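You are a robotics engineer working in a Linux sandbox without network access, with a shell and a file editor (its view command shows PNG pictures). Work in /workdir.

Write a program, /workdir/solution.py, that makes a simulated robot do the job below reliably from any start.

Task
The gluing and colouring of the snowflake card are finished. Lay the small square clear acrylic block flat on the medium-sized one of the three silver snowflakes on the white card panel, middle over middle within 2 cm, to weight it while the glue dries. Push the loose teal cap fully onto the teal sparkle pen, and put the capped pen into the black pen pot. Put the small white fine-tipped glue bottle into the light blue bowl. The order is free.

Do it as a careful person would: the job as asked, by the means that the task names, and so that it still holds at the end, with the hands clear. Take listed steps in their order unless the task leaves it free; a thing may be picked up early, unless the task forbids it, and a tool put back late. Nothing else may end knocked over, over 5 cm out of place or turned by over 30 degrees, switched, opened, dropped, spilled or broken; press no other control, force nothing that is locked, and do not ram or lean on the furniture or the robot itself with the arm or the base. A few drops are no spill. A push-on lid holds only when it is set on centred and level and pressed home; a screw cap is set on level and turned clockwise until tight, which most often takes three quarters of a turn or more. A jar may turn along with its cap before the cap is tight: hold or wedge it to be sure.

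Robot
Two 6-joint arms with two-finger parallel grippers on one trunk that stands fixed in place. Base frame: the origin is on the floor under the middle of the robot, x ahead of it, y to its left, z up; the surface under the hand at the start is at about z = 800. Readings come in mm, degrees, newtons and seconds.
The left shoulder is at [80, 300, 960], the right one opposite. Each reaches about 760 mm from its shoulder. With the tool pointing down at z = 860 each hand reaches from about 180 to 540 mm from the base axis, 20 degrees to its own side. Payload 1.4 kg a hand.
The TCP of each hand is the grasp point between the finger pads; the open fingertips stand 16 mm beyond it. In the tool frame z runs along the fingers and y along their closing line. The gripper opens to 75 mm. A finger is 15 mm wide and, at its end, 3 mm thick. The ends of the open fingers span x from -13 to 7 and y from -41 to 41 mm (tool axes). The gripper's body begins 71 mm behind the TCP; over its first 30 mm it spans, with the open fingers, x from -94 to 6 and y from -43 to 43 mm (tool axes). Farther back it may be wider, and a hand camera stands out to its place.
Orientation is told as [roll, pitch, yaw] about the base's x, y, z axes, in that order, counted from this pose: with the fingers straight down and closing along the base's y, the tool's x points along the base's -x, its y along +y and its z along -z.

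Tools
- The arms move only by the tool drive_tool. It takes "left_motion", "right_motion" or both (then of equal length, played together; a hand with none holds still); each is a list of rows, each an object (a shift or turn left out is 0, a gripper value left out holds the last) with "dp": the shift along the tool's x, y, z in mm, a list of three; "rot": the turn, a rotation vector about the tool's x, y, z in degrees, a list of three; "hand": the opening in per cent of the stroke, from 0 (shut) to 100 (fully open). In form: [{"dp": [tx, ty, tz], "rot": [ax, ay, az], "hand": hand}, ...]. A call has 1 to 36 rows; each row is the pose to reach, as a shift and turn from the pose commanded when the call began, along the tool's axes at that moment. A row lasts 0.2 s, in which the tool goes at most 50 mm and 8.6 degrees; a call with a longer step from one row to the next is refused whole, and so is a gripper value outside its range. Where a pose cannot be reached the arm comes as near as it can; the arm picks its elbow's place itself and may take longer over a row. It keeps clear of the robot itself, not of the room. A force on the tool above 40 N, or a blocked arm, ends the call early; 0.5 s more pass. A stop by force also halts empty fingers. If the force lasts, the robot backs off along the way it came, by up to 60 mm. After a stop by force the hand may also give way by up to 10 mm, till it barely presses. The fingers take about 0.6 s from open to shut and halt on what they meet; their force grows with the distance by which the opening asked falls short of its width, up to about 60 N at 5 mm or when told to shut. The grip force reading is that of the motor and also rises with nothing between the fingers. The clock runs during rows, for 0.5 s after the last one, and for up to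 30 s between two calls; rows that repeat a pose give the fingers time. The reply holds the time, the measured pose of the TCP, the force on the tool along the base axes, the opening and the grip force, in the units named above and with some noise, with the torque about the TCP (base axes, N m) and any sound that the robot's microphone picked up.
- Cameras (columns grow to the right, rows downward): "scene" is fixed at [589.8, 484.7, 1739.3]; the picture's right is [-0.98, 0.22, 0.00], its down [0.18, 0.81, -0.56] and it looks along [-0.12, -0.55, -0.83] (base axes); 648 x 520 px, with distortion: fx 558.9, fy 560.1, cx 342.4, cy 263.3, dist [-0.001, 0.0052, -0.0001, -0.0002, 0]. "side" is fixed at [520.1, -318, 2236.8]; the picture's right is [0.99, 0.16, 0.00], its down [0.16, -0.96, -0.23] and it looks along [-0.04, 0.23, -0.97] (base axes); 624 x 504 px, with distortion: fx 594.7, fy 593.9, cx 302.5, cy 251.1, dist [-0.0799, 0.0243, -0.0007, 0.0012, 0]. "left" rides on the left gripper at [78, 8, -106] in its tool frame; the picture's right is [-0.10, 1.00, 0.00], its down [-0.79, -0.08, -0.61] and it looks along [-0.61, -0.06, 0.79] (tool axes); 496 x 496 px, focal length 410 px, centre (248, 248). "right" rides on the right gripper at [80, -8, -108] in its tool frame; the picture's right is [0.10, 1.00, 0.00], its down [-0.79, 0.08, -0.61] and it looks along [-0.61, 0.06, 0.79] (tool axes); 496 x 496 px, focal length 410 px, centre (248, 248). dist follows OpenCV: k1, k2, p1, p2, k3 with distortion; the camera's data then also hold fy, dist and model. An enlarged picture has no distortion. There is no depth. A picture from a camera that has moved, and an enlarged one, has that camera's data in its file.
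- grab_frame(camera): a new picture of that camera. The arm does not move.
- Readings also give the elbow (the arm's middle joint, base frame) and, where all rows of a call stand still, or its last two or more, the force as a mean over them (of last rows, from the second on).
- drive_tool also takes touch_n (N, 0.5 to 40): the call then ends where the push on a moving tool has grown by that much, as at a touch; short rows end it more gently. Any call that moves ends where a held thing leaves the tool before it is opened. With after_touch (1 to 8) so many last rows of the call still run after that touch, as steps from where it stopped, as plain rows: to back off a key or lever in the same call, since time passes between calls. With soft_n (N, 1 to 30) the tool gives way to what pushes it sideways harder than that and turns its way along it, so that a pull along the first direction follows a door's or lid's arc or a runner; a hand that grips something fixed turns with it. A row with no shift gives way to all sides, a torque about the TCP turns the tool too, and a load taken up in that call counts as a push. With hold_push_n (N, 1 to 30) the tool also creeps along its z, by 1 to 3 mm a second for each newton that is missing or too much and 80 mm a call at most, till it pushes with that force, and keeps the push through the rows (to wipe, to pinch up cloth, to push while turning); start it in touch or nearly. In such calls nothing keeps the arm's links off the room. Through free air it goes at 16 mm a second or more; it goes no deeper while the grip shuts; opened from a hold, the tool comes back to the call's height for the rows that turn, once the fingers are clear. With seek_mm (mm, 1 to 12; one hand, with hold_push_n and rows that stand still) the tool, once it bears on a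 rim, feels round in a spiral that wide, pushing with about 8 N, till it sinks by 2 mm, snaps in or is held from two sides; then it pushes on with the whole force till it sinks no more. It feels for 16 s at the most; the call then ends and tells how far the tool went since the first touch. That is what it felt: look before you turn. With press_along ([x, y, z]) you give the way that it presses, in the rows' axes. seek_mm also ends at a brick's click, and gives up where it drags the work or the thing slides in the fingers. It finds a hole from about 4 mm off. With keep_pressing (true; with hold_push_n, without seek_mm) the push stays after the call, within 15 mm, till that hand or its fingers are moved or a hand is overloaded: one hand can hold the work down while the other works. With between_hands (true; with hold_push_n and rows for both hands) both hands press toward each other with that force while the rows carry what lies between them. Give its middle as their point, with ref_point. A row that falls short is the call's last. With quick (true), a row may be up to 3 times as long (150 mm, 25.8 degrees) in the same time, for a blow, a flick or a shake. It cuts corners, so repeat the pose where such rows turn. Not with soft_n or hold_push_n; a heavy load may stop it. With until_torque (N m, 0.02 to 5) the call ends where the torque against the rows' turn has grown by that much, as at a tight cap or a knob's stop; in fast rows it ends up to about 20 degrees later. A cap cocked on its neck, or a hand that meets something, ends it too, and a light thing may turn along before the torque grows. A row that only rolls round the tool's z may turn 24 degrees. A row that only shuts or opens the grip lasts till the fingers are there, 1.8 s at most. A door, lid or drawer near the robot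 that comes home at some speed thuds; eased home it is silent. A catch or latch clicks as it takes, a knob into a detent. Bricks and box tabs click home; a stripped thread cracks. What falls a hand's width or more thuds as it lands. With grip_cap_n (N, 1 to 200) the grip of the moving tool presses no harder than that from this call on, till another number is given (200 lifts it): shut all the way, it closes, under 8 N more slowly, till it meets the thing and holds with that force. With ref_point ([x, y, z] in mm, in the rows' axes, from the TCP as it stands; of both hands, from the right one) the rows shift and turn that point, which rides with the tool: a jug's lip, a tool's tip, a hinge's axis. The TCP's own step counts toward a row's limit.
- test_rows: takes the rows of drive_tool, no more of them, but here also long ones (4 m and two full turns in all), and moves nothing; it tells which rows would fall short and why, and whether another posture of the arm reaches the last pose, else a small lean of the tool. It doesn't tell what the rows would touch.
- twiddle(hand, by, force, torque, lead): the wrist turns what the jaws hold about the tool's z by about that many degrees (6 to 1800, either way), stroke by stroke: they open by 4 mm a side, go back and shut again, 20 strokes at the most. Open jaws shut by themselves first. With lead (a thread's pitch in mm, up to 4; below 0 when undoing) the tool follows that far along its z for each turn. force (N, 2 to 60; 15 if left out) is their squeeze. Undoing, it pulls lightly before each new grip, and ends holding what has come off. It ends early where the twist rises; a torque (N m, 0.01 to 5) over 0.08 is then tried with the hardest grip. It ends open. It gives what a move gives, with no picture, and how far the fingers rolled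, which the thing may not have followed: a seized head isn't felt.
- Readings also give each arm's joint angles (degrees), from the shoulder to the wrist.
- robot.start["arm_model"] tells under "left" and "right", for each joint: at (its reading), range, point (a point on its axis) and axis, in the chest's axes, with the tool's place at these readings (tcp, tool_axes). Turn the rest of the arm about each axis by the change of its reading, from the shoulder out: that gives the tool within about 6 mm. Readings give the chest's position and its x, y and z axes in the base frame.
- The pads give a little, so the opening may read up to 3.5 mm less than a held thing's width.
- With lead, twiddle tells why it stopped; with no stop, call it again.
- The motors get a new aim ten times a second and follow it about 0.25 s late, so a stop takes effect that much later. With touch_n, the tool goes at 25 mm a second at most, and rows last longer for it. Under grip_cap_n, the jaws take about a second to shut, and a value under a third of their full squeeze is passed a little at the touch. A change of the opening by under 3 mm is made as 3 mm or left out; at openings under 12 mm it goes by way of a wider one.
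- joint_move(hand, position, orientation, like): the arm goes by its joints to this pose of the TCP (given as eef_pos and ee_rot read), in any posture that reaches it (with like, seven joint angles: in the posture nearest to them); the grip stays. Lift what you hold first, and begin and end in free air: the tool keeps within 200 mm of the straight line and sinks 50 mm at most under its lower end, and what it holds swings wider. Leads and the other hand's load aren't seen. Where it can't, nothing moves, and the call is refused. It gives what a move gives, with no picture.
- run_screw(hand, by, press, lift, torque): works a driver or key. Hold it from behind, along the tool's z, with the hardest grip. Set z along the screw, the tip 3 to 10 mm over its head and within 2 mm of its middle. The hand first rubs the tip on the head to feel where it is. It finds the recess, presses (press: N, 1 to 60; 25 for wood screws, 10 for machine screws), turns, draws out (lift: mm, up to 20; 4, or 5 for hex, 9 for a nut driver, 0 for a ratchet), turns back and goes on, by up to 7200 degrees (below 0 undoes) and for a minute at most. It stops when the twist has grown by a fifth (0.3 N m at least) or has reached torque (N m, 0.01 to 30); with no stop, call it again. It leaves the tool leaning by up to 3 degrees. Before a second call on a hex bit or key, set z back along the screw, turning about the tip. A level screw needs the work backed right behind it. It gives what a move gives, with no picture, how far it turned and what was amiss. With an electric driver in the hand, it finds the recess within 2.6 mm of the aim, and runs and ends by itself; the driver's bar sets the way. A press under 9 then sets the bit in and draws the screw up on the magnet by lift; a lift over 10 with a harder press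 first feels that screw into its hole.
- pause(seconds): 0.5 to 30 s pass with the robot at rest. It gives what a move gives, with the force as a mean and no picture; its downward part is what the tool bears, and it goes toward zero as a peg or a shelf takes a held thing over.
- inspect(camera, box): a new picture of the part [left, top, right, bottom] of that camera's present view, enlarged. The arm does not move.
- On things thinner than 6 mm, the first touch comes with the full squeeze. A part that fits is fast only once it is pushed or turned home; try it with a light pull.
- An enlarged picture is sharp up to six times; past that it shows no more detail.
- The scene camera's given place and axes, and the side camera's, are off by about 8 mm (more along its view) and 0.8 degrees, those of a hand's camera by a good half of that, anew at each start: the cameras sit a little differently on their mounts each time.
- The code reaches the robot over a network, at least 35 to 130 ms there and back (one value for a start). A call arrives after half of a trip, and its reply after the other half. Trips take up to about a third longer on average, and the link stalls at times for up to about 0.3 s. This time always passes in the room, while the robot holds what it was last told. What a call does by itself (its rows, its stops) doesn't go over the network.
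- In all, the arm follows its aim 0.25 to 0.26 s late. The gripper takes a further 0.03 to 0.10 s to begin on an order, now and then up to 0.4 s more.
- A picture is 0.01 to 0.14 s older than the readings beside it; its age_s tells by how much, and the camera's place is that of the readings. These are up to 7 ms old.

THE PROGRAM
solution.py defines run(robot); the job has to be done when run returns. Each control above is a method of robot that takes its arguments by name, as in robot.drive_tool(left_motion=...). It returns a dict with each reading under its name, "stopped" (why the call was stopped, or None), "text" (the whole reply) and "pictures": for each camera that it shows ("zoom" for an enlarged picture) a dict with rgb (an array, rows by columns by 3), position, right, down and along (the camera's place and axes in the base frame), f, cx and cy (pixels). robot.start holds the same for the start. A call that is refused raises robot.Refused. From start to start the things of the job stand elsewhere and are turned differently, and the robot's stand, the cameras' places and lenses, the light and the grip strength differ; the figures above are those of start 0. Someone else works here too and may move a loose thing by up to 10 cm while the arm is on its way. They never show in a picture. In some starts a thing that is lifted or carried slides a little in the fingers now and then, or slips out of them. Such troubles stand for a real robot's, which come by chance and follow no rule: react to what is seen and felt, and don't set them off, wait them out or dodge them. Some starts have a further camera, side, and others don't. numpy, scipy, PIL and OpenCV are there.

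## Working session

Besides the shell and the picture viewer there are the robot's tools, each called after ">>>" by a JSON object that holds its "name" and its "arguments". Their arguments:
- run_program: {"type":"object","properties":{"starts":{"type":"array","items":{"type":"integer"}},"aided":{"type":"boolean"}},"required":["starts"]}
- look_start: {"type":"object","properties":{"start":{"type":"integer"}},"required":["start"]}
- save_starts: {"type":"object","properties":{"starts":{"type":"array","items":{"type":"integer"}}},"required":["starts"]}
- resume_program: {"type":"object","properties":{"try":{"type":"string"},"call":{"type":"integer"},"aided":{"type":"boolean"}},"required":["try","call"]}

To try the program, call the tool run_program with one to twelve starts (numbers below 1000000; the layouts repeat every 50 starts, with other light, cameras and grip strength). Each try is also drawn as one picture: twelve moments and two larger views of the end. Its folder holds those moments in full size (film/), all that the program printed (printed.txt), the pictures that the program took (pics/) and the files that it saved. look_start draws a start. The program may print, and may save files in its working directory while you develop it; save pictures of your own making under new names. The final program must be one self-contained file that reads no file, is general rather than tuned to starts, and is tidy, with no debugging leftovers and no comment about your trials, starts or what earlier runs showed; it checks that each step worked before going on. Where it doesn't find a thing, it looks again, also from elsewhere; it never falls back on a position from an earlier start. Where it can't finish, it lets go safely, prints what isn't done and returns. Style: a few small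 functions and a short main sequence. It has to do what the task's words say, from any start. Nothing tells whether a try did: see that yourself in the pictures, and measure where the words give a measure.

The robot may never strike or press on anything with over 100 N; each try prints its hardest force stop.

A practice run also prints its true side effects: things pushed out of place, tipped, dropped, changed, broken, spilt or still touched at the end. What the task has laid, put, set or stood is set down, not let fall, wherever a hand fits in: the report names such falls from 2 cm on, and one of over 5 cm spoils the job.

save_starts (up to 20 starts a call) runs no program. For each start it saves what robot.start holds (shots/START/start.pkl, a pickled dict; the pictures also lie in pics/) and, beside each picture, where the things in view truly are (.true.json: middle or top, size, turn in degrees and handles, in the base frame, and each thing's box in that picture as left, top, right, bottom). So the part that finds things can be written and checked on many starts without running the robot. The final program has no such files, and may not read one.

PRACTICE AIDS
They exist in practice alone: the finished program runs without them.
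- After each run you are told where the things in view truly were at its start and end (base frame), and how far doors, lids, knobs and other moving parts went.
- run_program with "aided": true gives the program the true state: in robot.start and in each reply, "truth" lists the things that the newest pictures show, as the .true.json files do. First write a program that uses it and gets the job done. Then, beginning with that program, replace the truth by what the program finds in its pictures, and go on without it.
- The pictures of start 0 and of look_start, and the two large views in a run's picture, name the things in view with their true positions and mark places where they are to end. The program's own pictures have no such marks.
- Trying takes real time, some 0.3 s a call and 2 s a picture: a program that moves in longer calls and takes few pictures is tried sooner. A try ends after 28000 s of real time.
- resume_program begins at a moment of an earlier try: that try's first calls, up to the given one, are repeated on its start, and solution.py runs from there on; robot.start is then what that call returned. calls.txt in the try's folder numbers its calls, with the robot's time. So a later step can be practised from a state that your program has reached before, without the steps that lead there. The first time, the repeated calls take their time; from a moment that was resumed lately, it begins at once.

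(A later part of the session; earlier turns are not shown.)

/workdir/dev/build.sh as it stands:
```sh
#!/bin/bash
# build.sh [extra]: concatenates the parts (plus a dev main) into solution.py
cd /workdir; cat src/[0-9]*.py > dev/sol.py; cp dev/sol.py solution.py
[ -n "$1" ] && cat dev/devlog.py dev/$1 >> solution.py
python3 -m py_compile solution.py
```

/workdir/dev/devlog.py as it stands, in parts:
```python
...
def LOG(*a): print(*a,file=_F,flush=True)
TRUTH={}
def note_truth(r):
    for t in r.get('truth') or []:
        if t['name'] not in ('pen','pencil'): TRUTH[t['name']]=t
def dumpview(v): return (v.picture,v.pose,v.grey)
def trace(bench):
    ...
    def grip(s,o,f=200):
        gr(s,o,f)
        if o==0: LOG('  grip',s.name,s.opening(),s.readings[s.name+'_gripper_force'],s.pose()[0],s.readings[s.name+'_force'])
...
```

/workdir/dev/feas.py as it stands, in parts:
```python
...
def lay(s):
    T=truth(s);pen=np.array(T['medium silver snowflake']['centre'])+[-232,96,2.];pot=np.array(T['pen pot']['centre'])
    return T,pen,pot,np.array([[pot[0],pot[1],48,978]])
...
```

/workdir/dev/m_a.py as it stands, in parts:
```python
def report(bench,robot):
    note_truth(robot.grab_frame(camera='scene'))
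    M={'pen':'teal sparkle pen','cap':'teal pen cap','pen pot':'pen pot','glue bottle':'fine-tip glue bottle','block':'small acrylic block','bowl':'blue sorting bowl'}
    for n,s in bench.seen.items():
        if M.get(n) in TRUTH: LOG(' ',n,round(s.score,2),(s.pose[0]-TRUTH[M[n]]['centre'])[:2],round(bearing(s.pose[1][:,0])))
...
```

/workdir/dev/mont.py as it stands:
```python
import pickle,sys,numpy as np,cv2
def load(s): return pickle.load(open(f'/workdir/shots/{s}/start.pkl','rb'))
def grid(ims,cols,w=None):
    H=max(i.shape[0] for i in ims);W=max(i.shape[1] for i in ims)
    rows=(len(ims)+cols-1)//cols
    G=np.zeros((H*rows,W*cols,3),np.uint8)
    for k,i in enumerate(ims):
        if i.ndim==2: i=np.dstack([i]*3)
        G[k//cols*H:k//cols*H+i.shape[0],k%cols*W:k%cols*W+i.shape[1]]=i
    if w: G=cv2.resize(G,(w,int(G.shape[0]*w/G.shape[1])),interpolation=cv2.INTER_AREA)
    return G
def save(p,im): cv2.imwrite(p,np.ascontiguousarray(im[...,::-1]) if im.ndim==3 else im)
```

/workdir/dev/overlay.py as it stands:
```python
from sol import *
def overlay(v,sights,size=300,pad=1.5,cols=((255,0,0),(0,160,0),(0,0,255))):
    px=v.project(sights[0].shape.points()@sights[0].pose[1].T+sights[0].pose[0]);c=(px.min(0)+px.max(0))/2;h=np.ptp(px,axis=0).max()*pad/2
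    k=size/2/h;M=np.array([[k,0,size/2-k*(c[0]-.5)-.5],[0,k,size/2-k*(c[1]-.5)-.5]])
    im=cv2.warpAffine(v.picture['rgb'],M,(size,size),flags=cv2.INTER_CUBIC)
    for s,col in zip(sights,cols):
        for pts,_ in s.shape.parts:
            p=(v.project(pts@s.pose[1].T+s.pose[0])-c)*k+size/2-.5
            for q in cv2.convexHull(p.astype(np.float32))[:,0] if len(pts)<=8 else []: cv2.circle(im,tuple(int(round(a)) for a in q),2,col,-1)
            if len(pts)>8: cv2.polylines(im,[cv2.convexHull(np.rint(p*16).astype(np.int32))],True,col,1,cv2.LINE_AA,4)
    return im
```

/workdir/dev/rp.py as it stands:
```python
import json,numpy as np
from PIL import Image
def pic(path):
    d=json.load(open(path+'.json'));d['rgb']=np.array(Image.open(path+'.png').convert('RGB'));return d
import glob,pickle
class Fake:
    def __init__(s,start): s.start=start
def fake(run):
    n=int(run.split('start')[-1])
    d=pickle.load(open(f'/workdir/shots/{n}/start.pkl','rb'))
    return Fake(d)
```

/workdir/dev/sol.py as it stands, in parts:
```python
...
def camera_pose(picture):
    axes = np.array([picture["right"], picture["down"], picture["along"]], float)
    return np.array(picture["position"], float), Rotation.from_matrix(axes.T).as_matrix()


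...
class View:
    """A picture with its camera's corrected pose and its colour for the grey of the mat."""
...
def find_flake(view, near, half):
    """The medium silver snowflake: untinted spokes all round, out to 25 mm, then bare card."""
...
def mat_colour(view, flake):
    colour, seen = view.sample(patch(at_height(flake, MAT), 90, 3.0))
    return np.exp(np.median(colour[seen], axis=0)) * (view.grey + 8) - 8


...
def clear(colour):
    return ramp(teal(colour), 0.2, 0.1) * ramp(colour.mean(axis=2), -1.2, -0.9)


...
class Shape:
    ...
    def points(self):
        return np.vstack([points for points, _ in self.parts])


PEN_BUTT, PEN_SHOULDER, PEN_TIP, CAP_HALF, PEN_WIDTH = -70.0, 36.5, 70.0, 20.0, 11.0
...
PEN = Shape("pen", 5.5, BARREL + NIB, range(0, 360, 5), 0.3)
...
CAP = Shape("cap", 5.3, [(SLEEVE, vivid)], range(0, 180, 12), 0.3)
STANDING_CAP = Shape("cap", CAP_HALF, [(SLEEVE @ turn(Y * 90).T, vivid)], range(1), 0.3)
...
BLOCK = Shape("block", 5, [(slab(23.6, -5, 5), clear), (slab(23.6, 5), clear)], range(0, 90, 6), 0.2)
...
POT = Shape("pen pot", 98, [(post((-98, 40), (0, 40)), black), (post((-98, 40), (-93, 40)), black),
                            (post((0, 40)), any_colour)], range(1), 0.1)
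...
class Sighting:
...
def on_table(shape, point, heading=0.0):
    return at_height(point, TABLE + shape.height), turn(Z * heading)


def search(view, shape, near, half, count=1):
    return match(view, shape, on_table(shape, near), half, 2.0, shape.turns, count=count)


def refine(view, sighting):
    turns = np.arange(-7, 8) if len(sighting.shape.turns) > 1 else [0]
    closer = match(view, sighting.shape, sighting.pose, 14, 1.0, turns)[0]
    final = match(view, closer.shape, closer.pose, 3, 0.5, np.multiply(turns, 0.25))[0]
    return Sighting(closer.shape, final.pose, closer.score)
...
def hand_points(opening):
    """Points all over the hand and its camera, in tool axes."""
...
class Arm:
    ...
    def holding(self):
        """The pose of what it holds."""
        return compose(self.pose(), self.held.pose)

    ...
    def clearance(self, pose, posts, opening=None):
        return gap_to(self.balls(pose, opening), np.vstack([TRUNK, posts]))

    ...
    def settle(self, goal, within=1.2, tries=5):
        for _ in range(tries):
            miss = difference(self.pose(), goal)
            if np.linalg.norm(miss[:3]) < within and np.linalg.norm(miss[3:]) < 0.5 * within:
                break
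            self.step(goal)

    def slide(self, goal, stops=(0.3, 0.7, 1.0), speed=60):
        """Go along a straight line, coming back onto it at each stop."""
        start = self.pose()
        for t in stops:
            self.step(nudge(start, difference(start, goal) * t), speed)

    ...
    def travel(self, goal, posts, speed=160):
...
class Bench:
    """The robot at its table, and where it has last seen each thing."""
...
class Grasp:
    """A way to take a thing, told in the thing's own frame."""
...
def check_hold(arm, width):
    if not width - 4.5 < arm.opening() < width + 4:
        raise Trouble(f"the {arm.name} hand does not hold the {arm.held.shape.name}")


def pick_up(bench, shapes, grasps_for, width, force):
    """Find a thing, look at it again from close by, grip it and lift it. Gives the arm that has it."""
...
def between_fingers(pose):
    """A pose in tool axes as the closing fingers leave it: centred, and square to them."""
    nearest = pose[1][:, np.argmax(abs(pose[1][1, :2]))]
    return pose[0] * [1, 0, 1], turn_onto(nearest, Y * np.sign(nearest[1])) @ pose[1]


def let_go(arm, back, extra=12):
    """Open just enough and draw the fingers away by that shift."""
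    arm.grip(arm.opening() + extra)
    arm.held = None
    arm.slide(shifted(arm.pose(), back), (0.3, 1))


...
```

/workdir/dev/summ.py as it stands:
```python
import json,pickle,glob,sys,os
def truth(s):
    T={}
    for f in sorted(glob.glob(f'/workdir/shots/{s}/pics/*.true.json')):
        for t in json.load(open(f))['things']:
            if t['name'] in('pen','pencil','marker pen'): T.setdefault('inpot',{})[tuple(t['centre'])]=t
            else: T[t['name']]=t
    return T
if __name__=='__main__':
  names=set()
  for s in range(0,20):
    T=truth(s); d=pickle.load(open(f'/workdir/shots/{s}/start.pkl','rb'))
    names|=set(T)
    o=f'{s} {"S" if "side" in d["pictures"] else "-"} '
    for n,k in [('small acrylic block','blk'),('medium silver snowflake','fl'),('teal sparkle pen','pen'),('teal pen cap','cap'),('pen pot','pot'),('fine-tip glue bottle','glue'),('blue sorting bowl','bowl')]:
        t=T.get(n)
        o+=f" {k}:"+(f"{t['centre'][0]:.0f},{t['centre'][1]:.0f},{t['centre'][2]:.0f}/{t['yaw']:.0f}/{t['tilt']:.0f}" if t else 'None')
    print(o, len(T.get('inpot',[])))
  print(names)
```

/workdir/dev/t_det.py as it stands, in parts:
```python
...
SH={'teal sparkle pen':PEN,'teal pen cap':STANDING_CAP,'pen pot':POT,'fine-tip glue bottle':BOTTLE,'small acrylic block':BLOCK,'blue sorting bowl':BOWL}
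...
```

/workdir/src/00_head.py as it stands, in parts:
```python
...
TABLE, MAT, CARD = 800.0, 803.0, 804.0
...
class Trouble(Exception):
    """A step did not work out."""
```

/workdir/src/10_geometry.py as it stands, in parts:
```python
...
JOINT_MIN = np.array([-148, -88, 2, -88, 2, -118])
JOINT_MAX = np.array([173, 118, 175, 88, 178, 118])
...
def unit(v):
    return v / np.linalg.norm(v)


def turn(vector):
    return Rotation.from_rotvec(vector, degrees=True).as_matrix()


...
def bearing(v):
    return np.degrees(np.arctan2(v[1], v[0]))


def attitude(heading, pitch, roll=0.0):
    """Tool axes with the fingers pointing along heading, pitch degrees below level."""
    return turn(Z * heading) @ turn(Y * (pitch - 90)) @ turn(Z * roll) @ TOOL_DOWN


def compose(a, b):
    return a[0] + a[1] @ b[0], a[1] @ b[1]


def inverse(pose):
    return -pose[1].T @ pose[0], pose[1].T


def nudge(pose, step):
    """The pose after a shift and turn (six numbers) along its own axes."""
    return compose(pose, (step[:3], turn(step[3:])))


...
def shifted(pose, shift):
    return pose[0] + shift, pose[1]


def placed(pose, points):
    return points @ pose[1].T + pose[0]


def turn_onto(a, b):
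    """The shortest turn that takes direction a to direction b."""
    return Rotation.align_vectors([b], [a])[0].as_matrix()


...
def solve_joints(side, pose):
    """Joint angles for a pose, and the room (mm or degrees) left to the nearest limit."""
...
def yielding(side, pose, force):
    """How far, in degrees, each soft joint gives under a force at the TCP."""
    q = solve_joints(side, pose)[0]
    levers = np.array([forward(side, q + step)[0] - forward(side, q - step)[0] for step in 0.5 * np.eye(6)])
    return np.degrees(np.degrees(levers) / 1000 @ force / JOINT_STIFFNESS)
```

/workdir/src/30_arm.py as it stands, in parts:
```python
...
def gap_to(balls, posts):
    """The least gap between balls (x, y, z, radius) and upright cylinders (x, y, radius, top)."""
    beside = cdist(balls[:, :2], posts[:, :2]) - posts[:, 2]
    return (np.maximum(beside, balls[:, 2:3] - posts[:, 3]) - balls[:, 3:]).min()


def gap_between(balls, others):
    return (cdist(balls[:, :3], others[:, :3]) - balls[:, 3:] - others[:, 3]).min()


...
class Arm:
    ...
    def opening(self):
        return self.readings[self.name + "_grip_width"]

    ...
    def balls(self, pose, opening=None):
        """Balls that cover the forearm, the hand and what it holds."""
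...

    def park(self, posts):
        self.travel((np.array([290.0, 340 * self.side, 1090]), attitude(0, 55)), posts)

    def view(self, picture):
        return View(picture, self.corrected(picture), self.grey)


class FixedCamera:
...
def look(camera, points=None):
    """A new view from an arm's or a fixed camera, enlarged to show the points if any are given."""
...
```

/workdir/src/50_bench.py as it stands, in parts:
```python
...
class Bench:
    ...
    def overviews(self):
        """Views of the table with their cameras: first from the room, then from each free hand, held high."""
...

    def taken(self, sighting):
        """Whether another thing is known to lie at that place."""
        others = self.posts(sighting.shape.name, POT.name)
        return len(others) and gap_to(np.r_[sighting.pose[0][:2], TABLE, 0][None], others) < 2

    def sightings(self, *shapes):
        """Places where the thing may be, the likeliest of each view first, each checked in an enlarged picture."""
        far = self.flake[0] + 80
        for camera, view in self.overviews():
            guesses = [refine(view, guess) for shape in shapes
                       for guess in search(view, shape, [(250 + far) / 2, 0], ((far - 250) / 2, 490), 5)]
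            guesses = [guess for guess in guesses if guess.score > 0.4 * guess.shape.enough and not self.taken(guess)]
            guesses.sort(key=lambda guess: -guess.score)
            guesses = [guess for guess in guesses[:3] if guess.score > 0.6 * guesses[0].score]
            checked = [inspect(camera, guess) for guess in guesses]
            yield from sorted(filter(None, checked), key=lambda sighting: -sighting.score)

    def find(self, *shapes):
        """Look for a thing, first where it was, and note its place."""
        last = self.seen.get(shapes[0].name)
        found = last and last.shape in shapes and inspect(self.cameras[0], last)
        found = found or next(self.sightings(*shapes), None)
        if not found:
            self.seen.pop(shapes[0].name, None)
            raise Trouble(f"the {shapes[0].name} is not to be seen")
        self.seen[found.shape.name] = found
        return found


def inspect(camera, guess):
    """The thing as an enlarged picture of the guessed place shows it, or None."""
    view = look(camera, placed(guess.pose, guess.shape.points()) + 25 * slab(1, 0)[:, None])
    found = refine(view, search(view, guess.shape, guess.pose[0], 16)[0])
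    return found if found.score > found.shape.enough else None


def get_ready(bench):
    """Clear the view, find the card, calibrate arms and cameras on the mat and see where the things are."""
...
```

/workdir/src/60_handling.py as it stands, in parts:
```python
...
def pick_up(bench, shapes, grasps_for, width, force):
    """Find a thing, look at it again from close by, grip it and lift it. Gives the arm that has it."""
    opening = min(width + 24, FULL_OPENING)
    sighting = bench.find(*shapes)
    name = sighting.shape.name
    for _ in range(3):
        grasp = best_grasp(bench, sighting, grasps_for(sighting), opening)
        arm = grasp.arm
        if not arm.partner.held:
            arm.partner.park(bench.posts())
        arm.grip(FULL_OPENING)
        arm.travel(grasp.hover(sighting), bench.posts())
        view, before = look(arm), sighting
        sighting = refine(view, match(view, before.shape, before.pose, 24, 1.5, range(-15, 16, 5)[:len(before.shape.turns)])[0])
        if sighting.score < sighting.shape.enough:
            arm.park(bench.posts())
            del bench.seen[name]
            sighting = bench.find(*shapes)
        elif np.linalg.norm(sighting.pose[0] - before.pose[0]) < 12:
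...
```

```bash
cd /workdir && cat > dev/meet.py <<'E'
from feas import *
import time
np.set_printoptions(precision=0,suppress=True,linewidth=220)
def along_axis(d,origin):  # pose with x axis d
    return np.array(origin,float), turn_onto(X,unit(np.array(d,float)))
def pen_in_right(t=8,butt=-30,x0=-1):
    d=np.array([np.sin(np.radians(t)),0,np.cos(np.radians(t))]); return np.array([x0,0,0])+d*(70+butt), turn(Y*(t-90))
def cap_in_left(p,depth=10):
    d=np.array([np.cos(np.radians(p)),0,np.sin(np.radians(p))]); return np.array([0,0,10.])+d*(20-depth), turn(Y*(-p))
POTZONE=np.array([[x,y,48,978] for x in range(250,620,50) for y in range(175,450,50)],float)
def rolled(P,held,r): return compose(compose(P,(np.zeros(3),turn(X*r))),inverse(held))
if __name__=='__main__':
  for p in (60,70):
    hr=pen_in_right();c=cap_in_left(p);hl=compose(c,(X*(36.5+20),turn(Y*180)))  # pen pose in left when seated
    res=[]
    for x,y,z,h,s in product((400,440,480),(-90,-50,-10,30,70),(980,1020,1060,1100),(50,65,80,95),(0,15,30,45)):
        P=np.array([x,y,z],float),turn(Z*h)@turn(Y*-s);u=P[1][:,0];opts=[]
        for arm,held,sg in((L,hl,1),(R,hr,-1)):
            o=[]
            for r in range(0,360,15):
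                T=rolled(P,held,r);q,room=solve_joints(arm.side,T)
                if room<8: continue
                room=min(room,solve_joints(arm.side,shifted(T,sg*u*45))[1])
                if room<8: continue
                d=yielding(arm.side,T,sg*u*25)
                room2=min(*(q-d-JOINT_MIN),*(JOINT_MAX-q+d))
                if room2<6: continue
                cl=arm.clearance(T,POTZONE,11)
                if cl<15: continue
                eye=compose(T,arm.mount)[0]-P[0];eye=unit(eye-u*(eye@u))
                o.append((np.linalg.norm(d)+max(0,abs(q[4]-90)-55)/3+max(0,15-room)/2,r,q,d,eye,cl))
            opts.append(o)
        for a,b in product(*opts):
            ang=np.degrees(np.arccos(abs(a[4]@b[4])))
            if ang>60: res.append((a[0]+b[0]+(90-ang)/10,(x,y,z,h,s),ang,a,b))
    res.sort(key=lambda r:r[0]);print('pitch',p,len(res))
    for r in res[:8]: print(round(r[0],1),r[1],round(r[2]),'L',r[3][1],r[3][2],r[3][3],r[3][4]*10,round(r[3][5]),'R',r[4][1],r[4][2],r[4][3],r[4][4]*10)
E
cd dev && time python3 meet.py
```

```text
pitch 60 837
17.8 (400, 30, 1100, 80, 0) 89 L 330 [ 5. 13. 92. 54. 28. 80.] [-7.  0. -0. -1.  6.  0.] [-5.  1.  8.] 64 R 60 [ 20.   6. 127. -49.  38.  65.] [-5. -1.  1.  0. -3. -0.] [-8.  1. -6.]
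17.8 (400, 30, 1060, 80, 0) 89 L 330 [  5.  14. 100.  45.  28.  80.] [-7.  0. -0. -1.  6.  0.] [-5.  1.  8.] 24 R 60 [ 20.  11. 131. -59.  38.  65.] [-5. -1.  1.  0. -3. -0.] [-8.  1. -6.]
18.1 (400, -90, 1060, 65, 0) 89 L 330 [21. 34. 72. 51. 28. 83.] [-8.  0. -0. -1.  6. -0.] [-5.  2.  8.] 31 R 60 [  3.  -4. 148. -61.  35.  66.] [-4. -1.  1.  0. -3. -0.] [-7.  3. -6.]
18.1 (400, 30, 1100, 80, 0) 89 L 315 [  4.   7. 103.  33.  26.  81.] [-7.  0. -0. -1.  6.  0.] [-7.  1.  7.] 61 R 45 [ 21.   5. 127. -52.  37.  53.] [-5. -1.  1.  0. -2.  0.] [-6.  1. -8.]
18.1 (400, 30, 1060, 80, 0) 89 L 315 [  4.   9. 110.  24.  26.  81.] [-7.  0. -0. -1.  6.  0.] [-7.  1.  7.] 21 R 45 [ 21.  11. 132. -62.  37.  53.] [-5. -1.  1.  0. -2.  0.] [-6.  1. -8.]
18.2 (400, -10, 1100, 80, 0) 89 L 330 [11. 12. 95. 42. 30. 91.] [-7. -0.  0.  0.  6. -0.] [-5.  1.  8.] 64 R 60 [ 14.   4. 130. -51.  31.  67.] [-5. -1.  1.  0. -3.  0.] [-8.  1. -6.]
18.2 (400, -10, 1060, 80, 0) 89 L 345 [11. 19. 92. 53. 30. 91.] [-7. -0.  0.  0.  6. -0.] [-3.  1.  9.] 26 R 75 [ 14.   9. 134. -57.  32.  78.] [-5. -1.  1.  0. -3.  0.] [-9.  2. -3.]
18.3 (400, -10, 1060, 80, 0) 89 L 330 [ 11.  13. 103.  33.  30.  91.] [-7. -0.  0.  0.  6. -0.] [-5.  1.  8.] 24 R 60 [ 14.   9. 134. -61.  31.  67.] [-5. -1.  1.  0. -3.  0.] [-8.  1. -6.]
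pitch 70 334
19.5 (400, -10, 1100, 80, 0) 90 L 330 [10. 16. 95. 39. 20. 90.] [-7.  0. -0. -0.  2. -0.] [-6.  1.  8.] 47 R 60 [ 14.   4. 130. -51.  31.  67.] [-5. -1.  1.  0. -3.  0.] [-8.  1. -6.]
20.2 (400, -10, 1100, 80, 0) 90 L 315 [ 10.  12. 103.  20.  20.  90.] [-7.  0. -0. -0.  2.  0.] [-7.  1.  7.] 47 R 45 [ 14.   3. 130. -55.  30.  55.] [-5. -1.  1.  0. -2. -0.] [-6.  1. -8.]
20.7 (400, 30, 1100, 80, 0) 90 L 315 [ 4. 14. 98. 38. 16. 74.] [-7.  0. -0. -1.  2. -0.] [-7.  1.  7.] 47 R 45 [ 21.   5. 127. -52.  37.  53.] [-5. -1.  1.  0. -2.  0.] [-6.  1. -8.]
20.9 (400, -10, 1100, 80, 0) 75 L 330 [10. 16. 95. 39. 20. 90.] [-7.  0. -0. -0.  2. -0.] [-6.  1.  8.] 47 R 75 [ 14.   4. 129. -47.  32.  78.] [-5. -1.  1.  0. -3.  0.] [-9.  2. -3.]
21.1 (400, -50, 1100, 80, 0) 90 L 330 [ 16.  15.  98.  25.  23. 102.] [-7. -0.  0.  1.  2. -0.] [-6.  1.  8.] 47 R 60 [  7.   2. 131. -54.  24.  69.] [-5. -1.  1. -0. -3.  0.] [-8.  1. -6.]
21.1 (400, -90, 1100, 65, 0) 90 L 315 [20. 34. 71. 41. 17. 79.] [-8.  0. -0. -1.  2. -0.] [-7.  3.  7.] 51 R 45 [  3. -11. 143. -52.  34.  54.] [-4. -1.  1.  0. -2.  0.] [-6.  3. -8.]
21.1 (400, 70, 1100, 95, 0) 90 L 330 [ -3.  -0. 115.  31.  21.  95.] [-6. -0.  0.  0.  2.  0.] [-6. -0.  8.] 47 R 60 [ 23.  20. 110. -49.  26.  69.] [-7. -1.  1. -0. -3. -0.] [-8. -1. -6.]
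21.1 (400, -90, 1060, 65, 0) 90 L 315 [20. 35. 79. 32. 17. 79.] [-8.  0. -0. -1.  2. -0.] [-7.  3.  7.] 17 R 45 [  3.  -5. 149. -64.  34.  54.] [-4. -1.  1.  0. -2.  0.] [-6.  3. -8.]
real	0m21.586s
user	0m21.533s
sys	0m0.066s
```

```bash
cd /workdir && python3 - <<'E'
import pickle,numpy as np
np.set_printoptions(precision=0,suppress=True,linewidth=200)
P=np.array([pickle.load(open(f'shots/{s}/start.pkl','rb'))['pictures']['scene']['position'] for s in range(40)]);print(P.min(0),P.max(0),P.std(0))
print(P[:12].T)
import json
print(json.dumps([t for t in json.load(open('shots/0/pics/000_scene.true.json'))['things'] if 'teal' in t['name']]))
E
cat > src/70_pen.py <<'E'
# ---------------------------------------------------------------- the pen and its cap

PEN_ALONG_FINGERS = np.array([1.5, 0.0, 42.0]), turn(Y * -82)
CAP_ON_PEN = (PEN_SHOULDER + CAP_HALF) * X, turn(Y * 180)
PEN_GAPE = 36


def hold_options(arm, held, pen, away):
    """The hand's poses, rolled round the pen, that hold it at this pose and can go back by away."""
    for roll in range(0, 360, 15):
        pose = compose(nudge(pen, np.r_[0, 0, 0, X * roll]), inverse(held))
        q, room = solve_joints(arm.side, pose)
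        if room > 8:
            room = min(room, solve_joints(arm.side, nudge(pose, np.r_[away, 0, 0, 0]))[1])
        if room > 8:
            eye = np.cross(pen[1][:, 0], compose(pose, arm.mount)[0] - pen[0])
            yield min(room, 18) / 2 - max(abs(q[4] - 90) - 50, 0) / 3, pose, unit(eye)


def meeting(bench, holds, aways, gape):
    """Poses in which both hands have the pen, each by its hold, and their cameras see it from two sides."""
    posts, pairs = bench.posts(), []
    for x, y, z, heading in product((0, 40), (-80, -40, 0, 40), (980, 1030, 1080), (55, 70, 85)):
        pen = np.array([max(bench.flake[0] - 265, 400) + x, y, z]), turn(Z * heading)
        options = [list(hold_options(arm, held, pen, away)) for arm, held, away in zip(bench.arms, holds, aways)]
        pairs += [(a[0] + b[0] - 15 * (a[2] @ b[2]) ** 2 - z / 50, a[1], b[1]) for a, b in product(*options)]
    for _, *poses in sorted(pairs, key=lambda pair: -pair[0]):
        hands = [placed(pose, hand_points(opening)) for pose, opening in zip(poses, (PEN_WIDTH, gape))]
        if cdist(*hands).min() > 12 and all(arm.clearance(nudge(pose, np.r_[away * t, 0, 0, 0]), posts) > 25
                                            for arm, pose, away in zip(bench.arms, poses, aways) for t in (0, 1)):
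            return poses
    raise Trouble("the hands find no room to meet")


def pick_up_pen(bench):
    def grasps(sighting):
        return [Grasp(bench.left, heading, pitch, along, -abs(pitch - 80) / 5)
                for heading, alongs in ((0, (5, 15, 25)), (180, (-20, -30))) for along in alongs for pitch in range(50, 111, 10)]

    pick_up(bench, [PEN], grasps, PEN_WIDTH, 30)


def hand_over_pen(bench):
    """The right hand takes the pen from the left by its butt, so that it points along the fingers."""
    left, right = bench.arms
    aways = -60 * Z, -80 * PEN_ALONG_FINGERS[1][:, 0]
    giving, taking = meeting(bench, (left.held.pose, PEN_ALONG_FINGERS), aways, PEN_GAPE)
    left.travel(giving, bench.posts())
    right.grip(PEN_GAPE)
    right.travel(nudge(taking, np.r_[aways[1], 0, 0, 0]), bench.posts())
    left.settle(giving)
    check_hold(left, PEN_WIDTH)
    SNAP(bench,'handover0')
    right.slide(taking, (0.4, 0.8, 1), speed=50)
    right.settle(taking)
    SNAP(bench,'handover1')
    right.grip(0)
    right.held = Sighting(PEN, between_fingers(compose(inverse(right.pose()), left.holding())))
    check_hold(right, PEN_WIDTH)
    SNAP(bench,'handover2')
    let_go(left, giving[1] @ aways[0], extra=25)
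    SNAP(bench,'handover3')


def pick_up_cap(bench):
    def grasps(sighting):
        return [Grasp(bench.left, heading, pitch, 0, -abs(pitch - 63) / 2, 24)
                for heading in range(-90, 91, 10) for pitch in (50, 57, 63, 70)]

    pick_up(bench, [STANDING_CAP], grasps, PEN_WIDTH, 35)
E
cat > dev/t_meet.py <<'E'
from feas import *
import time
B=Bench(rb);L,R=B.arms
for s in (0,10,17,33):
    T,pen,pot,posts=lay(s);B.flake=np.array(T['medium silver snowflake']['centre'],float);B.seen={'pen pot':Sighting(POT,on_table(POT,pot))}
    S=Sighting(PEN,on_table(PEN,pen,90));print(s,pen,pot)
    for h,p,a in ((0,80,15),(0,50,5),(0,110,25),(180,80,-20),(180,50,-20),(180,110,-30)):
        held=compose(inverse(Grasp(L,h,p,a).pose(S)),S.pose);t=time.time()
        try:
            g,k=meeting(B,(held,PEN_ALONG_FINGERS),(-60*Z,-80*PEN_ALONG_FINGERS[1][:,0]),PEN_GAPE);P=compose(g,held)
            print('  ',h,p,a,P[0],round(bearing(P[1][:,0])),solve_joints(1,g)[0],solve_joints(-1,k)[0],round(cdist(placed(g,hand_points(11)),placed(k,hand_points(36))).min()),round(time.time()-t,1))
        except Trouble as e: print('  ',h,p,a,e,round(time.time()-t,1))
E
dev/build.sh && cd dev && python3 t_meet.py
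```

```text
[ 494. -868. 1429.] [1072. 1231. 2061.] [143. 542. 122.]
[[ 590.  857. 1072.  519.  913.  746.  662.  990.  760.  846.  959.  923.]
 [ 485.  322.  -92.  733.  196.  709.  670.  556. -676. -252. -382. -175.]
 [1739. 1662. 1708. 1518. 1703. 1457. 1603. 1524. 1478. 1757. 1562. 1713.]]
[{"name": "teal sparkle pen", "centre": [495.0, 99.0, 806.0], "size": [11.0, 11.0, 139.0], "yaw": -90.0, "tilt": 90, "foot_top_z": [800.0, 811.0], "box": [342, 333, 364, 405]}, {"name": "teal pen cap", "centre": [560.0, 130.0, 820.0], "size": [11.0, 11.0, 40.0], "yaw": -90.0, "tilt": 0, "foot_top_z": [800.0, 840.0], "box": [318, 382, 324, 397]}]
0 [495.  99. 806.] [446. 280. 849.]
   0 80 15 [ 462.    0. 1030.] 55 [33. 23. 69. 58. 99. 88.] [ 22.  11. 140. -66.  64.  62.] 30 0.5
   0 50 5 the hands find no room to meet 1.0
   0 110 25 [ 462.   40. 1030.] 55 [14. 18. 89. 37. 56. 72.] [ 29.  14. 136. -66.  70.  47.] 45 0.5
   180 80 -20 [ 462.   40. 1030.] 55 [ 31.  -2. 120.   2.  76. -92.] [ 29.  14. 136. -66.  70.  47.] 19 0.5
   180 50 -20 [ 462.    0. 1030.] 70 [ 26.  19.  78.  48.  53. -83.] [ 15.  19. 130. -62.  43.  77.] 35 0.5
   180 110 -30 the hands find no room to meet 1.8
10 [495.  99. 806.] [525. 237. 849.]
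   0 80 15 [ 462.    0. 1030.] 55 [33. 23. 69. 58. 99. 88.] [ 22.  11. 140. -66.  64.  62.] 30 0.5
   0 50 5 the hands find no room to meet 1.0
   0 110 25 [ 462.   40. 1030.] 55 [14. 18. 89. 37. 56. 72.] [ 29.  14. 136. -66.  70.  47.] 45 0.5
   180 80 -20 [ 462.   40. 1030.] 55 [ 31.  -2. 120.   2.  76. -92.] [ 29.  14. 136. -66.  70.  47.] 19 0.5
   180 50 -20 [ 462.    0. 1030.] 70 [ 26.  19.  78.  48.  53. -83.] [ 15.  19. 130. -62.  43.  77.] 35 0.5
   180 110 -30 the hands find no room to meet 1.9
17 [445. 149. 806.] [459. 315. 849.]
   0 80 15 [ 452.    0. 1030.] 55 [ 34.  21.  71.  57. 100.  89.] [ 23.   9. 143. -66.  65.  62.] 30 0.5
   0 50 5 the hands find no room to meet 0.7
   0 110 25 [ 452.   40. 1030.] 55 [14. 16. 92. 36. 56. 72.] [ 30.  12. 139. -67.  70.  47.] 45 0.5
   180 80 -20 [ 452.   40. 1030.] 55 [ 31.  -4. 122.   2.  77. -92.] [ 30.  12. 139. -67.  70.  47.] 19 0.5
   180 50 -20 [ 412.    0. 1030.] 70 [ 30.   8.  92.  43.  56. -79.] [ 18.  10. 142. -65.  46.  77.] 35 0.5
   180 110 -30 the hands find no room to meet 1.6
33 [495.  99. 806.] [520. 251. 849.]
   0 80 15 [ 462.    0. 1030.] 55 [33. 23. 69. 58. 99. 88.] [ 22.  11. 140. -66.  64.  62.] 30 0.5
   0 50 5 the hands find no room to meet 1.0
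   0 110 25 [ 462.   40. 1030.] 55 [14. 18. 89. 37. 56. 72.] [ 29.  14. 136. -66.  70.  47.] 45 0.5
   180 80 -20 [ 462.   40. 1030.] 55 [ 31.  -2. 120.   2.  76. -92.] [ 29.  14. 136. -66.  70.  47.] 19 0.5
   180 50 -20 [ 462.    0. 1030.] 70 [ 26.  19.  78.  48.  53. -83.] [ 15.  19. 130. -62.  43.  77.] 35 0.5
   180 110 -30 the hands find no room to meet 1.9
```

```bash
cd /workdir && cat > dev/t_meet.py <<'E'
from feas import *
import time
B=Bench(rb);L,R=B.arms
for s in (0,):
    T,pen,pot,posts=lay(s);B.flake=np.array(T['medium silver snowflake']['centre'],float);B.seen={'pen pot':Sighting(POT,on_table(POT,pot))}
    S=Sighting(PEN,on_table(PEN,pen,90));print(s,pen,pot)
    for h,As in ((0,(-5,5,15,25)),(180,(10,0,-10,-20,-30))):
      for a in As:
        o=[]
        for p in range(50,111,10):
            held=compose(inverse(Grasp(L,h,p,a).pose(S)),S.pose);t=time.time()
            try:
                g,k=meeting(B,(held,PEN_ALONG_FINGERS),(-60*Z,-80*PEN_ALONG_FINGERS[1][:,0]),PEN_GAPE);P=compose(g,held)
                o.append(f'{cdist(placed(g,hand_points(11)),placed(k,hand_points(36))).min():3.0f}/{max(abs(solve_joints(1,g)[0][4]-90),abs(solve_joints(-1,k)[0][4]-90)):.0f}')
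            except Trouble as e: o.append('  -   ')
        print(h,a,*o)
E
cd dev && python3 t_meet.py
```

```text
0 [495.  99. 806.] [446. 280. 849.]
0 -5   -      -      -     12/31  13/26  17/33  17/32
0 5   -      -     16/20  20/26  23/26  26/26  26/32
0 15   -     14/32  25/20  30/26  33/26  35/21  36/33
0 25   -     15/31  34/20  39/26  43/26  45/22  45/34
180 10  12/46  13/46  13/30   -      -      -      -   
180 0  15/47  13/33  12/30  12/30   -      -      -   
180 -10  25/47  22/33  16/44  12/30  12/40   -      -   
180 -20  35/47  31/33  24/44  19/20  12/30  14/40   -   
180 -30  45/47  40/33  34/41  25/20  16/44  13/43   -   
```

```bash
cd /workdir && python3 - <<'E'
import re
s=open('src/50_bench.py').read()
old=s[s.index("    def sightings(self"):s.index("    def find(self")]
new='''    def guesses(self, view, shapes):
        """The likeliest places for a thing on the part of the table that the arms reach."""
        half = (self.flake[0] + 80 - 250) / 4, 125
        tiles = product((250 + half[0], 250 + 3 * half[0]), range(-375, 376, 250))
        rough = [guess for tile, shape in product(tiles, shapes) for guess in search(view, shape, tile, half, 2)]
        rough = sorted((guess for guess in rough if not self.taken(guess)), key=lambda guess: -guess.score)
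        return sorted((refine(view, guess) for guess in rough[:8]), key=lambda guess: -guess.score)

    def sightings(self, *shapes):
        """Places where the thing may be, the likeliest of each view first, each checked in an enlarged picture."""
        for camera, view in self.overviews():
            guesses = self.guesses(view, shapes)
            checked = [inspect(camera, guess) for guess in guesses[:4]
                       if guess.score > max(0.3 * guess.shape.enough, 0.5 * guesses[0].score)]
            yield from sorted(filter(None, checked), key=lambda sighting: -sighting.score)

'''
open('src/50_bench.py','w').write(s.replace(old,new))
E
dev/build.sh; cat dev/t_det.py | head -8; cat > dev/t_wide.py <<'E'
from t_det import *
from mont import load
from summ import truth
from multiprocessing import Pool
from rp import fake
cv2.setNumThreads(1)
import json
cam=sys.argv[1]
def one(s):
    p=load(s)['pictures'][cam];T=truth(s);v=View(p,camera_pose(p),np.full(3,170.))
    fl=np.array(T['medium silver snowflake']['centre'],float);f,_=find_flake(v,fl,60);v.pose=shifted(v.pose,fl-f);v.grey=mat_colour(v,fl)
    B=Bench(fake(f'x_start{s}'));B.flake=fl
    T.setdefault('teal pen cap',{'centre':fl+[-167,127,16]});out={};VIS={t['name'] for t in json.load(open(f'/workdir/shots/{s}/pics/000_{cam}.true.json'))['things']}
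    for n,sh in SH.items():
        if n not in VIS: continue
        B.seen={'pen':Sighting(PEN,on_table(PEN,fl+[-232,96,0],90))} if 'cap' in n else {}
        t=time.time();C=B.guesses(v,[sh,CAP] if 'cap' in n else [sh])
        d=[np.linalg.norm((c.pose[0]-T[n]['centre'])[:2]) for c in C]
        ok=[c.score for c,e in zip(C,d) if e<25];bad=max((c for c,e in zip(C,d) if e>=25),key=lambda c:c.score,default=Sighting(sh,(fl,0),0))
        out[n]=(max(ok+[0]),bad.score,(bad.pose[0]-fl)[:2].round(),time.time()-t)
    return out
R=Pool(2).map(one,range(40))
for n in SH:
    r=[(s,*o[n]) for s,o in enumerate(R) if n in o]
    print(n,len(r),'true',np.percentile([a[1] for a in r],[10,25,50]).round(2)*100,'false',np.percentile([a[2] for a in r],[50,90,100]).round(2)*100,'time',round(np.mean([a[4] for a in r]),1))
    print('   ',' '.join(f'{a[0]}:{a[1]:.2f}/{a[2]:.2f}@{a[3].astype(int)}' for a in r if a[1]<1.2*a[2]))
E
cd dev && time python3 t_wide.py scene
```

```text
import sys,pickle,time; sys.path.insert(0,'/workdir/dev')
from sol import *
np.set_printoptions(precision=1,suppress=True,linewidth=200)
V=pickle.load(open('/workdir/dev/views010.pkl','rb'))
SH={'teal sparkle pen':PEN,'teal pen cap':STANDING_CAP,'pen pot':POT,'fine-tip glue bottle':BOTTLE,'small acrylic block':BLOCK,'blue sorting bowl':BOWL}
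def err(s,t):
    e=(s.pose[0]-t['centre'])[:2];h=bearing(s.pose[1][:,0])
    dh={PEN:h-t['yaw']-180,BOTTLE:h-t['yaw']-90,BLOCK:(h-t['yaw']+45)%90-45}.get(s.shape,0)
teal sparkle pen 40 true [34. 37. 41.] false [26. 30. 32.] time 4.4
    22:0.13/0.29@[-239   62] 38:0.26/0.31@[-227   65]
teal pen cap 38 true [26. 28. 35.] false [18. 33. 56.] time 0.7
    14:0.25/0.26@[-224   83] 17:0.31/0.44@[-238   73] 20:0.00/0.19@[  63 -556] 22:0.26/0.40@[-239   61] 29:0.64/0.56@[-239   61] 38:0.50/0.45@[-227   91]
pen pot 40 true [ 9. 35. 50.] false [18. 27. 30.] time 1.0
    5:0.00/0.15@[-330 -494] 12:0.25/0.29@[-294  322] 13:0.00/0.16@[-303 -521] 20:0.00/0.18@[-418   34] 36:0.00/0.19@[-361  262] 38:0.22/0.19@[-446   14] 39:0.10/0.27@[-208  434]
fine-tip glue bottle 40 true [ 0. 25. 33.] false [17. 23. 29.] time 2.6
    8:0.00/0.12@[ -99 -202] 14:0.00/0.11@[-197  538] 15:0.00/0.14@[ -96 -190] 21:0.00/0.16@[-294  480] 22:0.34/0.29@[-251  256] 30:0.21/0.17@[-231  517] 32:0.00/0.21@[-103 -185] 33:0.00/0.15@[-390 -465]
small acrylic block 40 true [17. 24. 37.] false [28. 45. 68.] time 1.3
    0:0.45/0.43@[-385  213] 4:0.38/0.68@[-212  391] 9:0.23/0.31@[ 62 378] 11:0.14/0.19@[-398 -246] 14:0.17/0.30@[-393 -369] 16:0.32/0.56@[-198  529] 18:0.15/0.23@[-77 162] 19:0.23/0.21@[ -88 -214] 21:0.00/0.28@[-323    6] 23:0.18/0.41@[-400  323] 28:0.36/0.31@[-404  250] 30:0.22/0.26@[ -86 -209] 31:0.29/0.25@[-407  114] 32:0.25/0.28@[ -90 -206] 33:0.00/0.25@[-439   85] 34:0.17/0.63@[-189  390] 38:0.40/0.34@[-157 -113] 39:0.24/0.56@[-137  431]
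blue sorting bowl 40 true [ 8. 38. 54.] false [ 4. 15. 20.] time 0.5
    21:0.01/0.02@[-239 -293] 32:0.00/0.02@[ 96 236]
real	3m33.840s
user	6m45.113s
sys	0m2.925s
```

```bash
cd /workdir/dev && cat > t_show.py <<'E'
from t_det import *
from mont import *
from summ import truth
from overlay import overlay
ims=[]
for s,off in ((4,(-212,391)),(16,(-198,529)),(34,(-189,390)),(39,(-137,431)),(23,(-400,323)),(0,(-385,213)),(38,(-157,-113)),(9,(62,378))):
    p=load(s)['pictures']['scene'];T=truth(s);v=View(p,camera_pose(p),np.full(3,170.))
    fl=np.array(T['medium silver snowflake']['centre'],float);f,_=find_flake(v,fl,60);v.pose=shifted(v.pose,fl-f);v.grey=mat_colour(v,fl)
    g=refine(v,search(v,BLOCK,fl[:2]+off,10)[0]);ims.append(overlay(v,[g],250,4))
    g=refine(v,search(v,BLOCK,T['small acrylic block']['centre'],10)[0]);ims.append(overlay(v,[g],250,4))
    print(s,[ (n,np.array(t['centre'][:2])-fl[:2]) for n,t in T.items() if 'block' in n])
save('../v/fb.png',grid(ims,4))
E
python3 t_show.py
```

```text
4 [('small acrylic block', array([-218.,  -20.])), ('large acrylic block', array([-72., 272.]))]
16 [('small acrylic block', array([-151.,  -49.])), ('large acrylic block', array([-72., 272.]))]
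34 [('small acrylic block', array([-158.,  -59.])), ('large acrylic block', array([-72., 272.]))]
39 [('small acrylic block', array([-187.,   16.])), ('large acrylic block', array([-72., 272.]))]
23 [('small acrylic block', array([-181.,   42.]))]
0 [('small acrylic block', array([-275.,  -42.]))]
38 [('small acrylic block', array([-252.,  -63.]))]
9 [('small acrylic block', array([-151.,   -8.])), ('large acrylic block', array([-72., 272.]))]
```

View /workdir/v/fb.png

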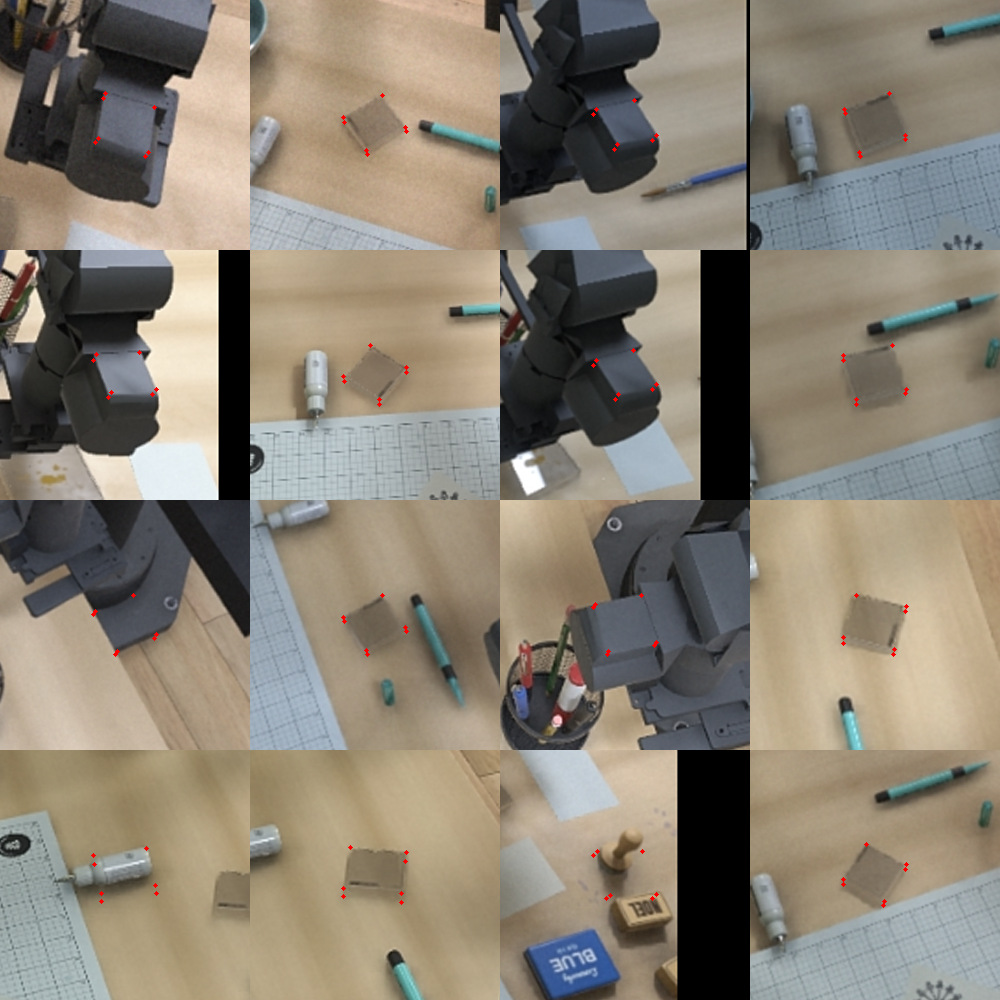

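```bash
cd /workdir && python3 - <<'E'
s=open('src/50_bench.py').read()
old=s[s.index("    def taken(self"):s.index("    def sightings(self")]
new='''    def mistaken(self, camera, view, guess):
        """Whether another thing is known to lie at that place, or an arm is in the way."""
        others, sight = self.posts(guess.shape.name, POT.name), np.linspace(guess.pose[0], view.pose[0], 60)
        arms = np.vstack([arm.balls(arm.pose()) for arm in self.arms if arm is not camera])
        return (len(others) and gap_to(np.r_[guess.pose[0][:2], TABLE, 0][None], others) < 2
                or gap_between(np.c_[sight, np.zeros(60)], arms) < 12)

    def guesses(self, camera, view, shapes):
        """The likeliest places for a thing on the part of the table that the arms reach."""
        tiles = product(self.flake[0] + [-240, -30], range(-375, 376, 250))
        rough = [guess for tile, shape in product(tiles, shapes) for guess in search(view, shape, tile, (105, 125), 2)]
        rough = [guess for guess in sorted(rough, key=lambda guess: -guess.score) if not self.mistaken(camera, view, guess)]
        return sorted((refine(view, guess) for guess in rough[:6]), key=lambda guess: -guess.score)

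'''
s=s.replace(old,new).replace("self.guesses(view, shapes)","self.guesses(camera, view, shapes)")
open('src/50_bench.py','w').write(s)
s=open('src/30_arm.py').read()
old=s[s.index("    def park(self"):s.index("    def view(self, picture):\n        return View(picture, self.corrected")]
new='''    def park(self, posts):
        """Wait out of the way; with a load, well over the table."""
        place = np.array([440.0, 220 * self.side, 1130] if self.held else [290.0, 340 * self.side, 1090])
        if np.linalg.norm(self.pose()[0] - place) > 15:
            self.travel((place, attitude(0, 55)), posts)

'''
open('src/30_arm.py','w').write(s.replace(old,new))
s=open('src/60_handling.py').read()
s=s.replace('''        if not arm.partner.held:
            arm.partner.park(bench.posts())
''','''        arm.partner.park(bench.posts())
''')
open('src/60_handling.py','w').write(s)
s=open('src/70_pen.py').read()
s=s.replace('''        return [Grasp(bench.left, heading, pitch, along, -abs(pitch - 80) / 5)
                for heading, alongs in ((0, (5, 15, 25)), (180, (-20, -30))) for along in alongs for pitch in range(50, 111, 10)]
''','''        ways = [*product([0], range(70, 111, 10), (10, 25)), *product([180], range(50, 91, 10), (-20, -30))]
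        return [Grasp(bench.left, heading, pitch, along, -abs(pitch - 80) / 5) for heading, pitch, along in ways]
''')
open('src/70_pen.py','w').write(s)
s=open('dev/devlog.py').read()
s+='''
SNAPS={}
def axis_of(t):
    y,k=np.radians(t['yaw']),np.radians(t['tilt']);return np.array([np.sin(k)*np.cos(y),np.sin(k)*np.sin(y),np.cos(k)])
def SNAP(bench,tag,pts=None):
    rb=bench.left.robot;d={'views':{},'arms':{}};TRUTH.clear()
    held=[a.holding() for a in bench.arms if a.held]
    if pts is None: pts=np.vstack([placed(a.holding(),a.held.shape.points()) for a in bench.arms if a.held])
    for a in bench.arms:
        r=rb.grab_frame(camera=a.name);note_truth(r);d['views'][a.name]=dumpview(a.view(r['pictures'][a.name]))
        d['arms'][a.name]=(a.pose(),a.held and (a.held.shape.name,a.held.pose),a.opening(),a.readings[a.name+'_force'])
    d['views']['scene']=dumpview(look(bench.cameras[0],np.vstack([pts+15,pts-15])));note_truth(rb.grab_frame(camera='scene'))
    d['truth']={k:v for k,v in TRUTH.items() if 'teal' in k};SNAPS[tag]=d;pickle.dump(SNAPS,open('snaps.pkl','wb'))
    for a in bench.arms:
        if a.held:
            t=TRUTH.get('teal pen cap' if a.held.shape.name=='cap' else 'teal sparkle pen');H=a.holding()
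            LOG(tag,a.name,a.held.shape.name,'open',a.opening(),'F',a.readings[a.name+'_force'],'est',H[0],round(bearing(H[1][:,0]),1),'true',t and (t['centre'],t['yaw'],t['tilt']),
                'in tool',t and placed(inverse(a.pose()),np.array(t['centre'],float)),'vs',a.held.pose[0])
'''
open('dev/devlog.py','w').write(s)
E
cat > dev/m_b.py <<'E'
def run(robot):
    note_truth(robot.start)
    bench=Bench(robot);trace(bench);left,right=bench.arms
    get_ready(bench);LOG('flake',bench.flake-TRUTH['medium silver snowflake']['centre']);report(bench,robot)
    try:
        pick_up_pen(bench);SNAP(bench,'picked');hand_over_pen(bench);right.park(bench.posts());left.park(bench.posts());pick_up_cap(bench)
        cap=compose(left.held.pose,(np.zeros(3),turn(Y*90)))
        left.held=Sighting(CAP,cap)
        holds=compose(cap,inverse(CAP_ON_PEN)),right.held.pose
        a,b=meeting(bench,holds,(-50*cap[1][:,0],-10*Z),PEN_WIDTH);u=compose(b,right.held.pose)[1][:,0]
        LOG('meet',solve_joints(1,a)[0],solve_joints(-1,b)[0],u)
        right.travel(b,bench.posts());left.travel(shifted(a,u*55),bench.posts());right.settle(b);left.settle(shifted(a,u*55));SNAP(bench,'apart')
        left.slide(shifted(a,u*40));SNAP(bench,'near')
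        pickle.dump(dict(errors=[x.errors for x in bench.arms],grey=[x.grey for x in bench.arms],cams=[(c.error,c.grey) for c in bench.cameras],flake=bench.flake,held=[x.held.pose for x in bench.arms]),open('state.pkl','wb'))
    except Trouble as e: LOG('TROUBLE',e)
E
dev/build.sh m_b.py
```

```text
(no output)
```

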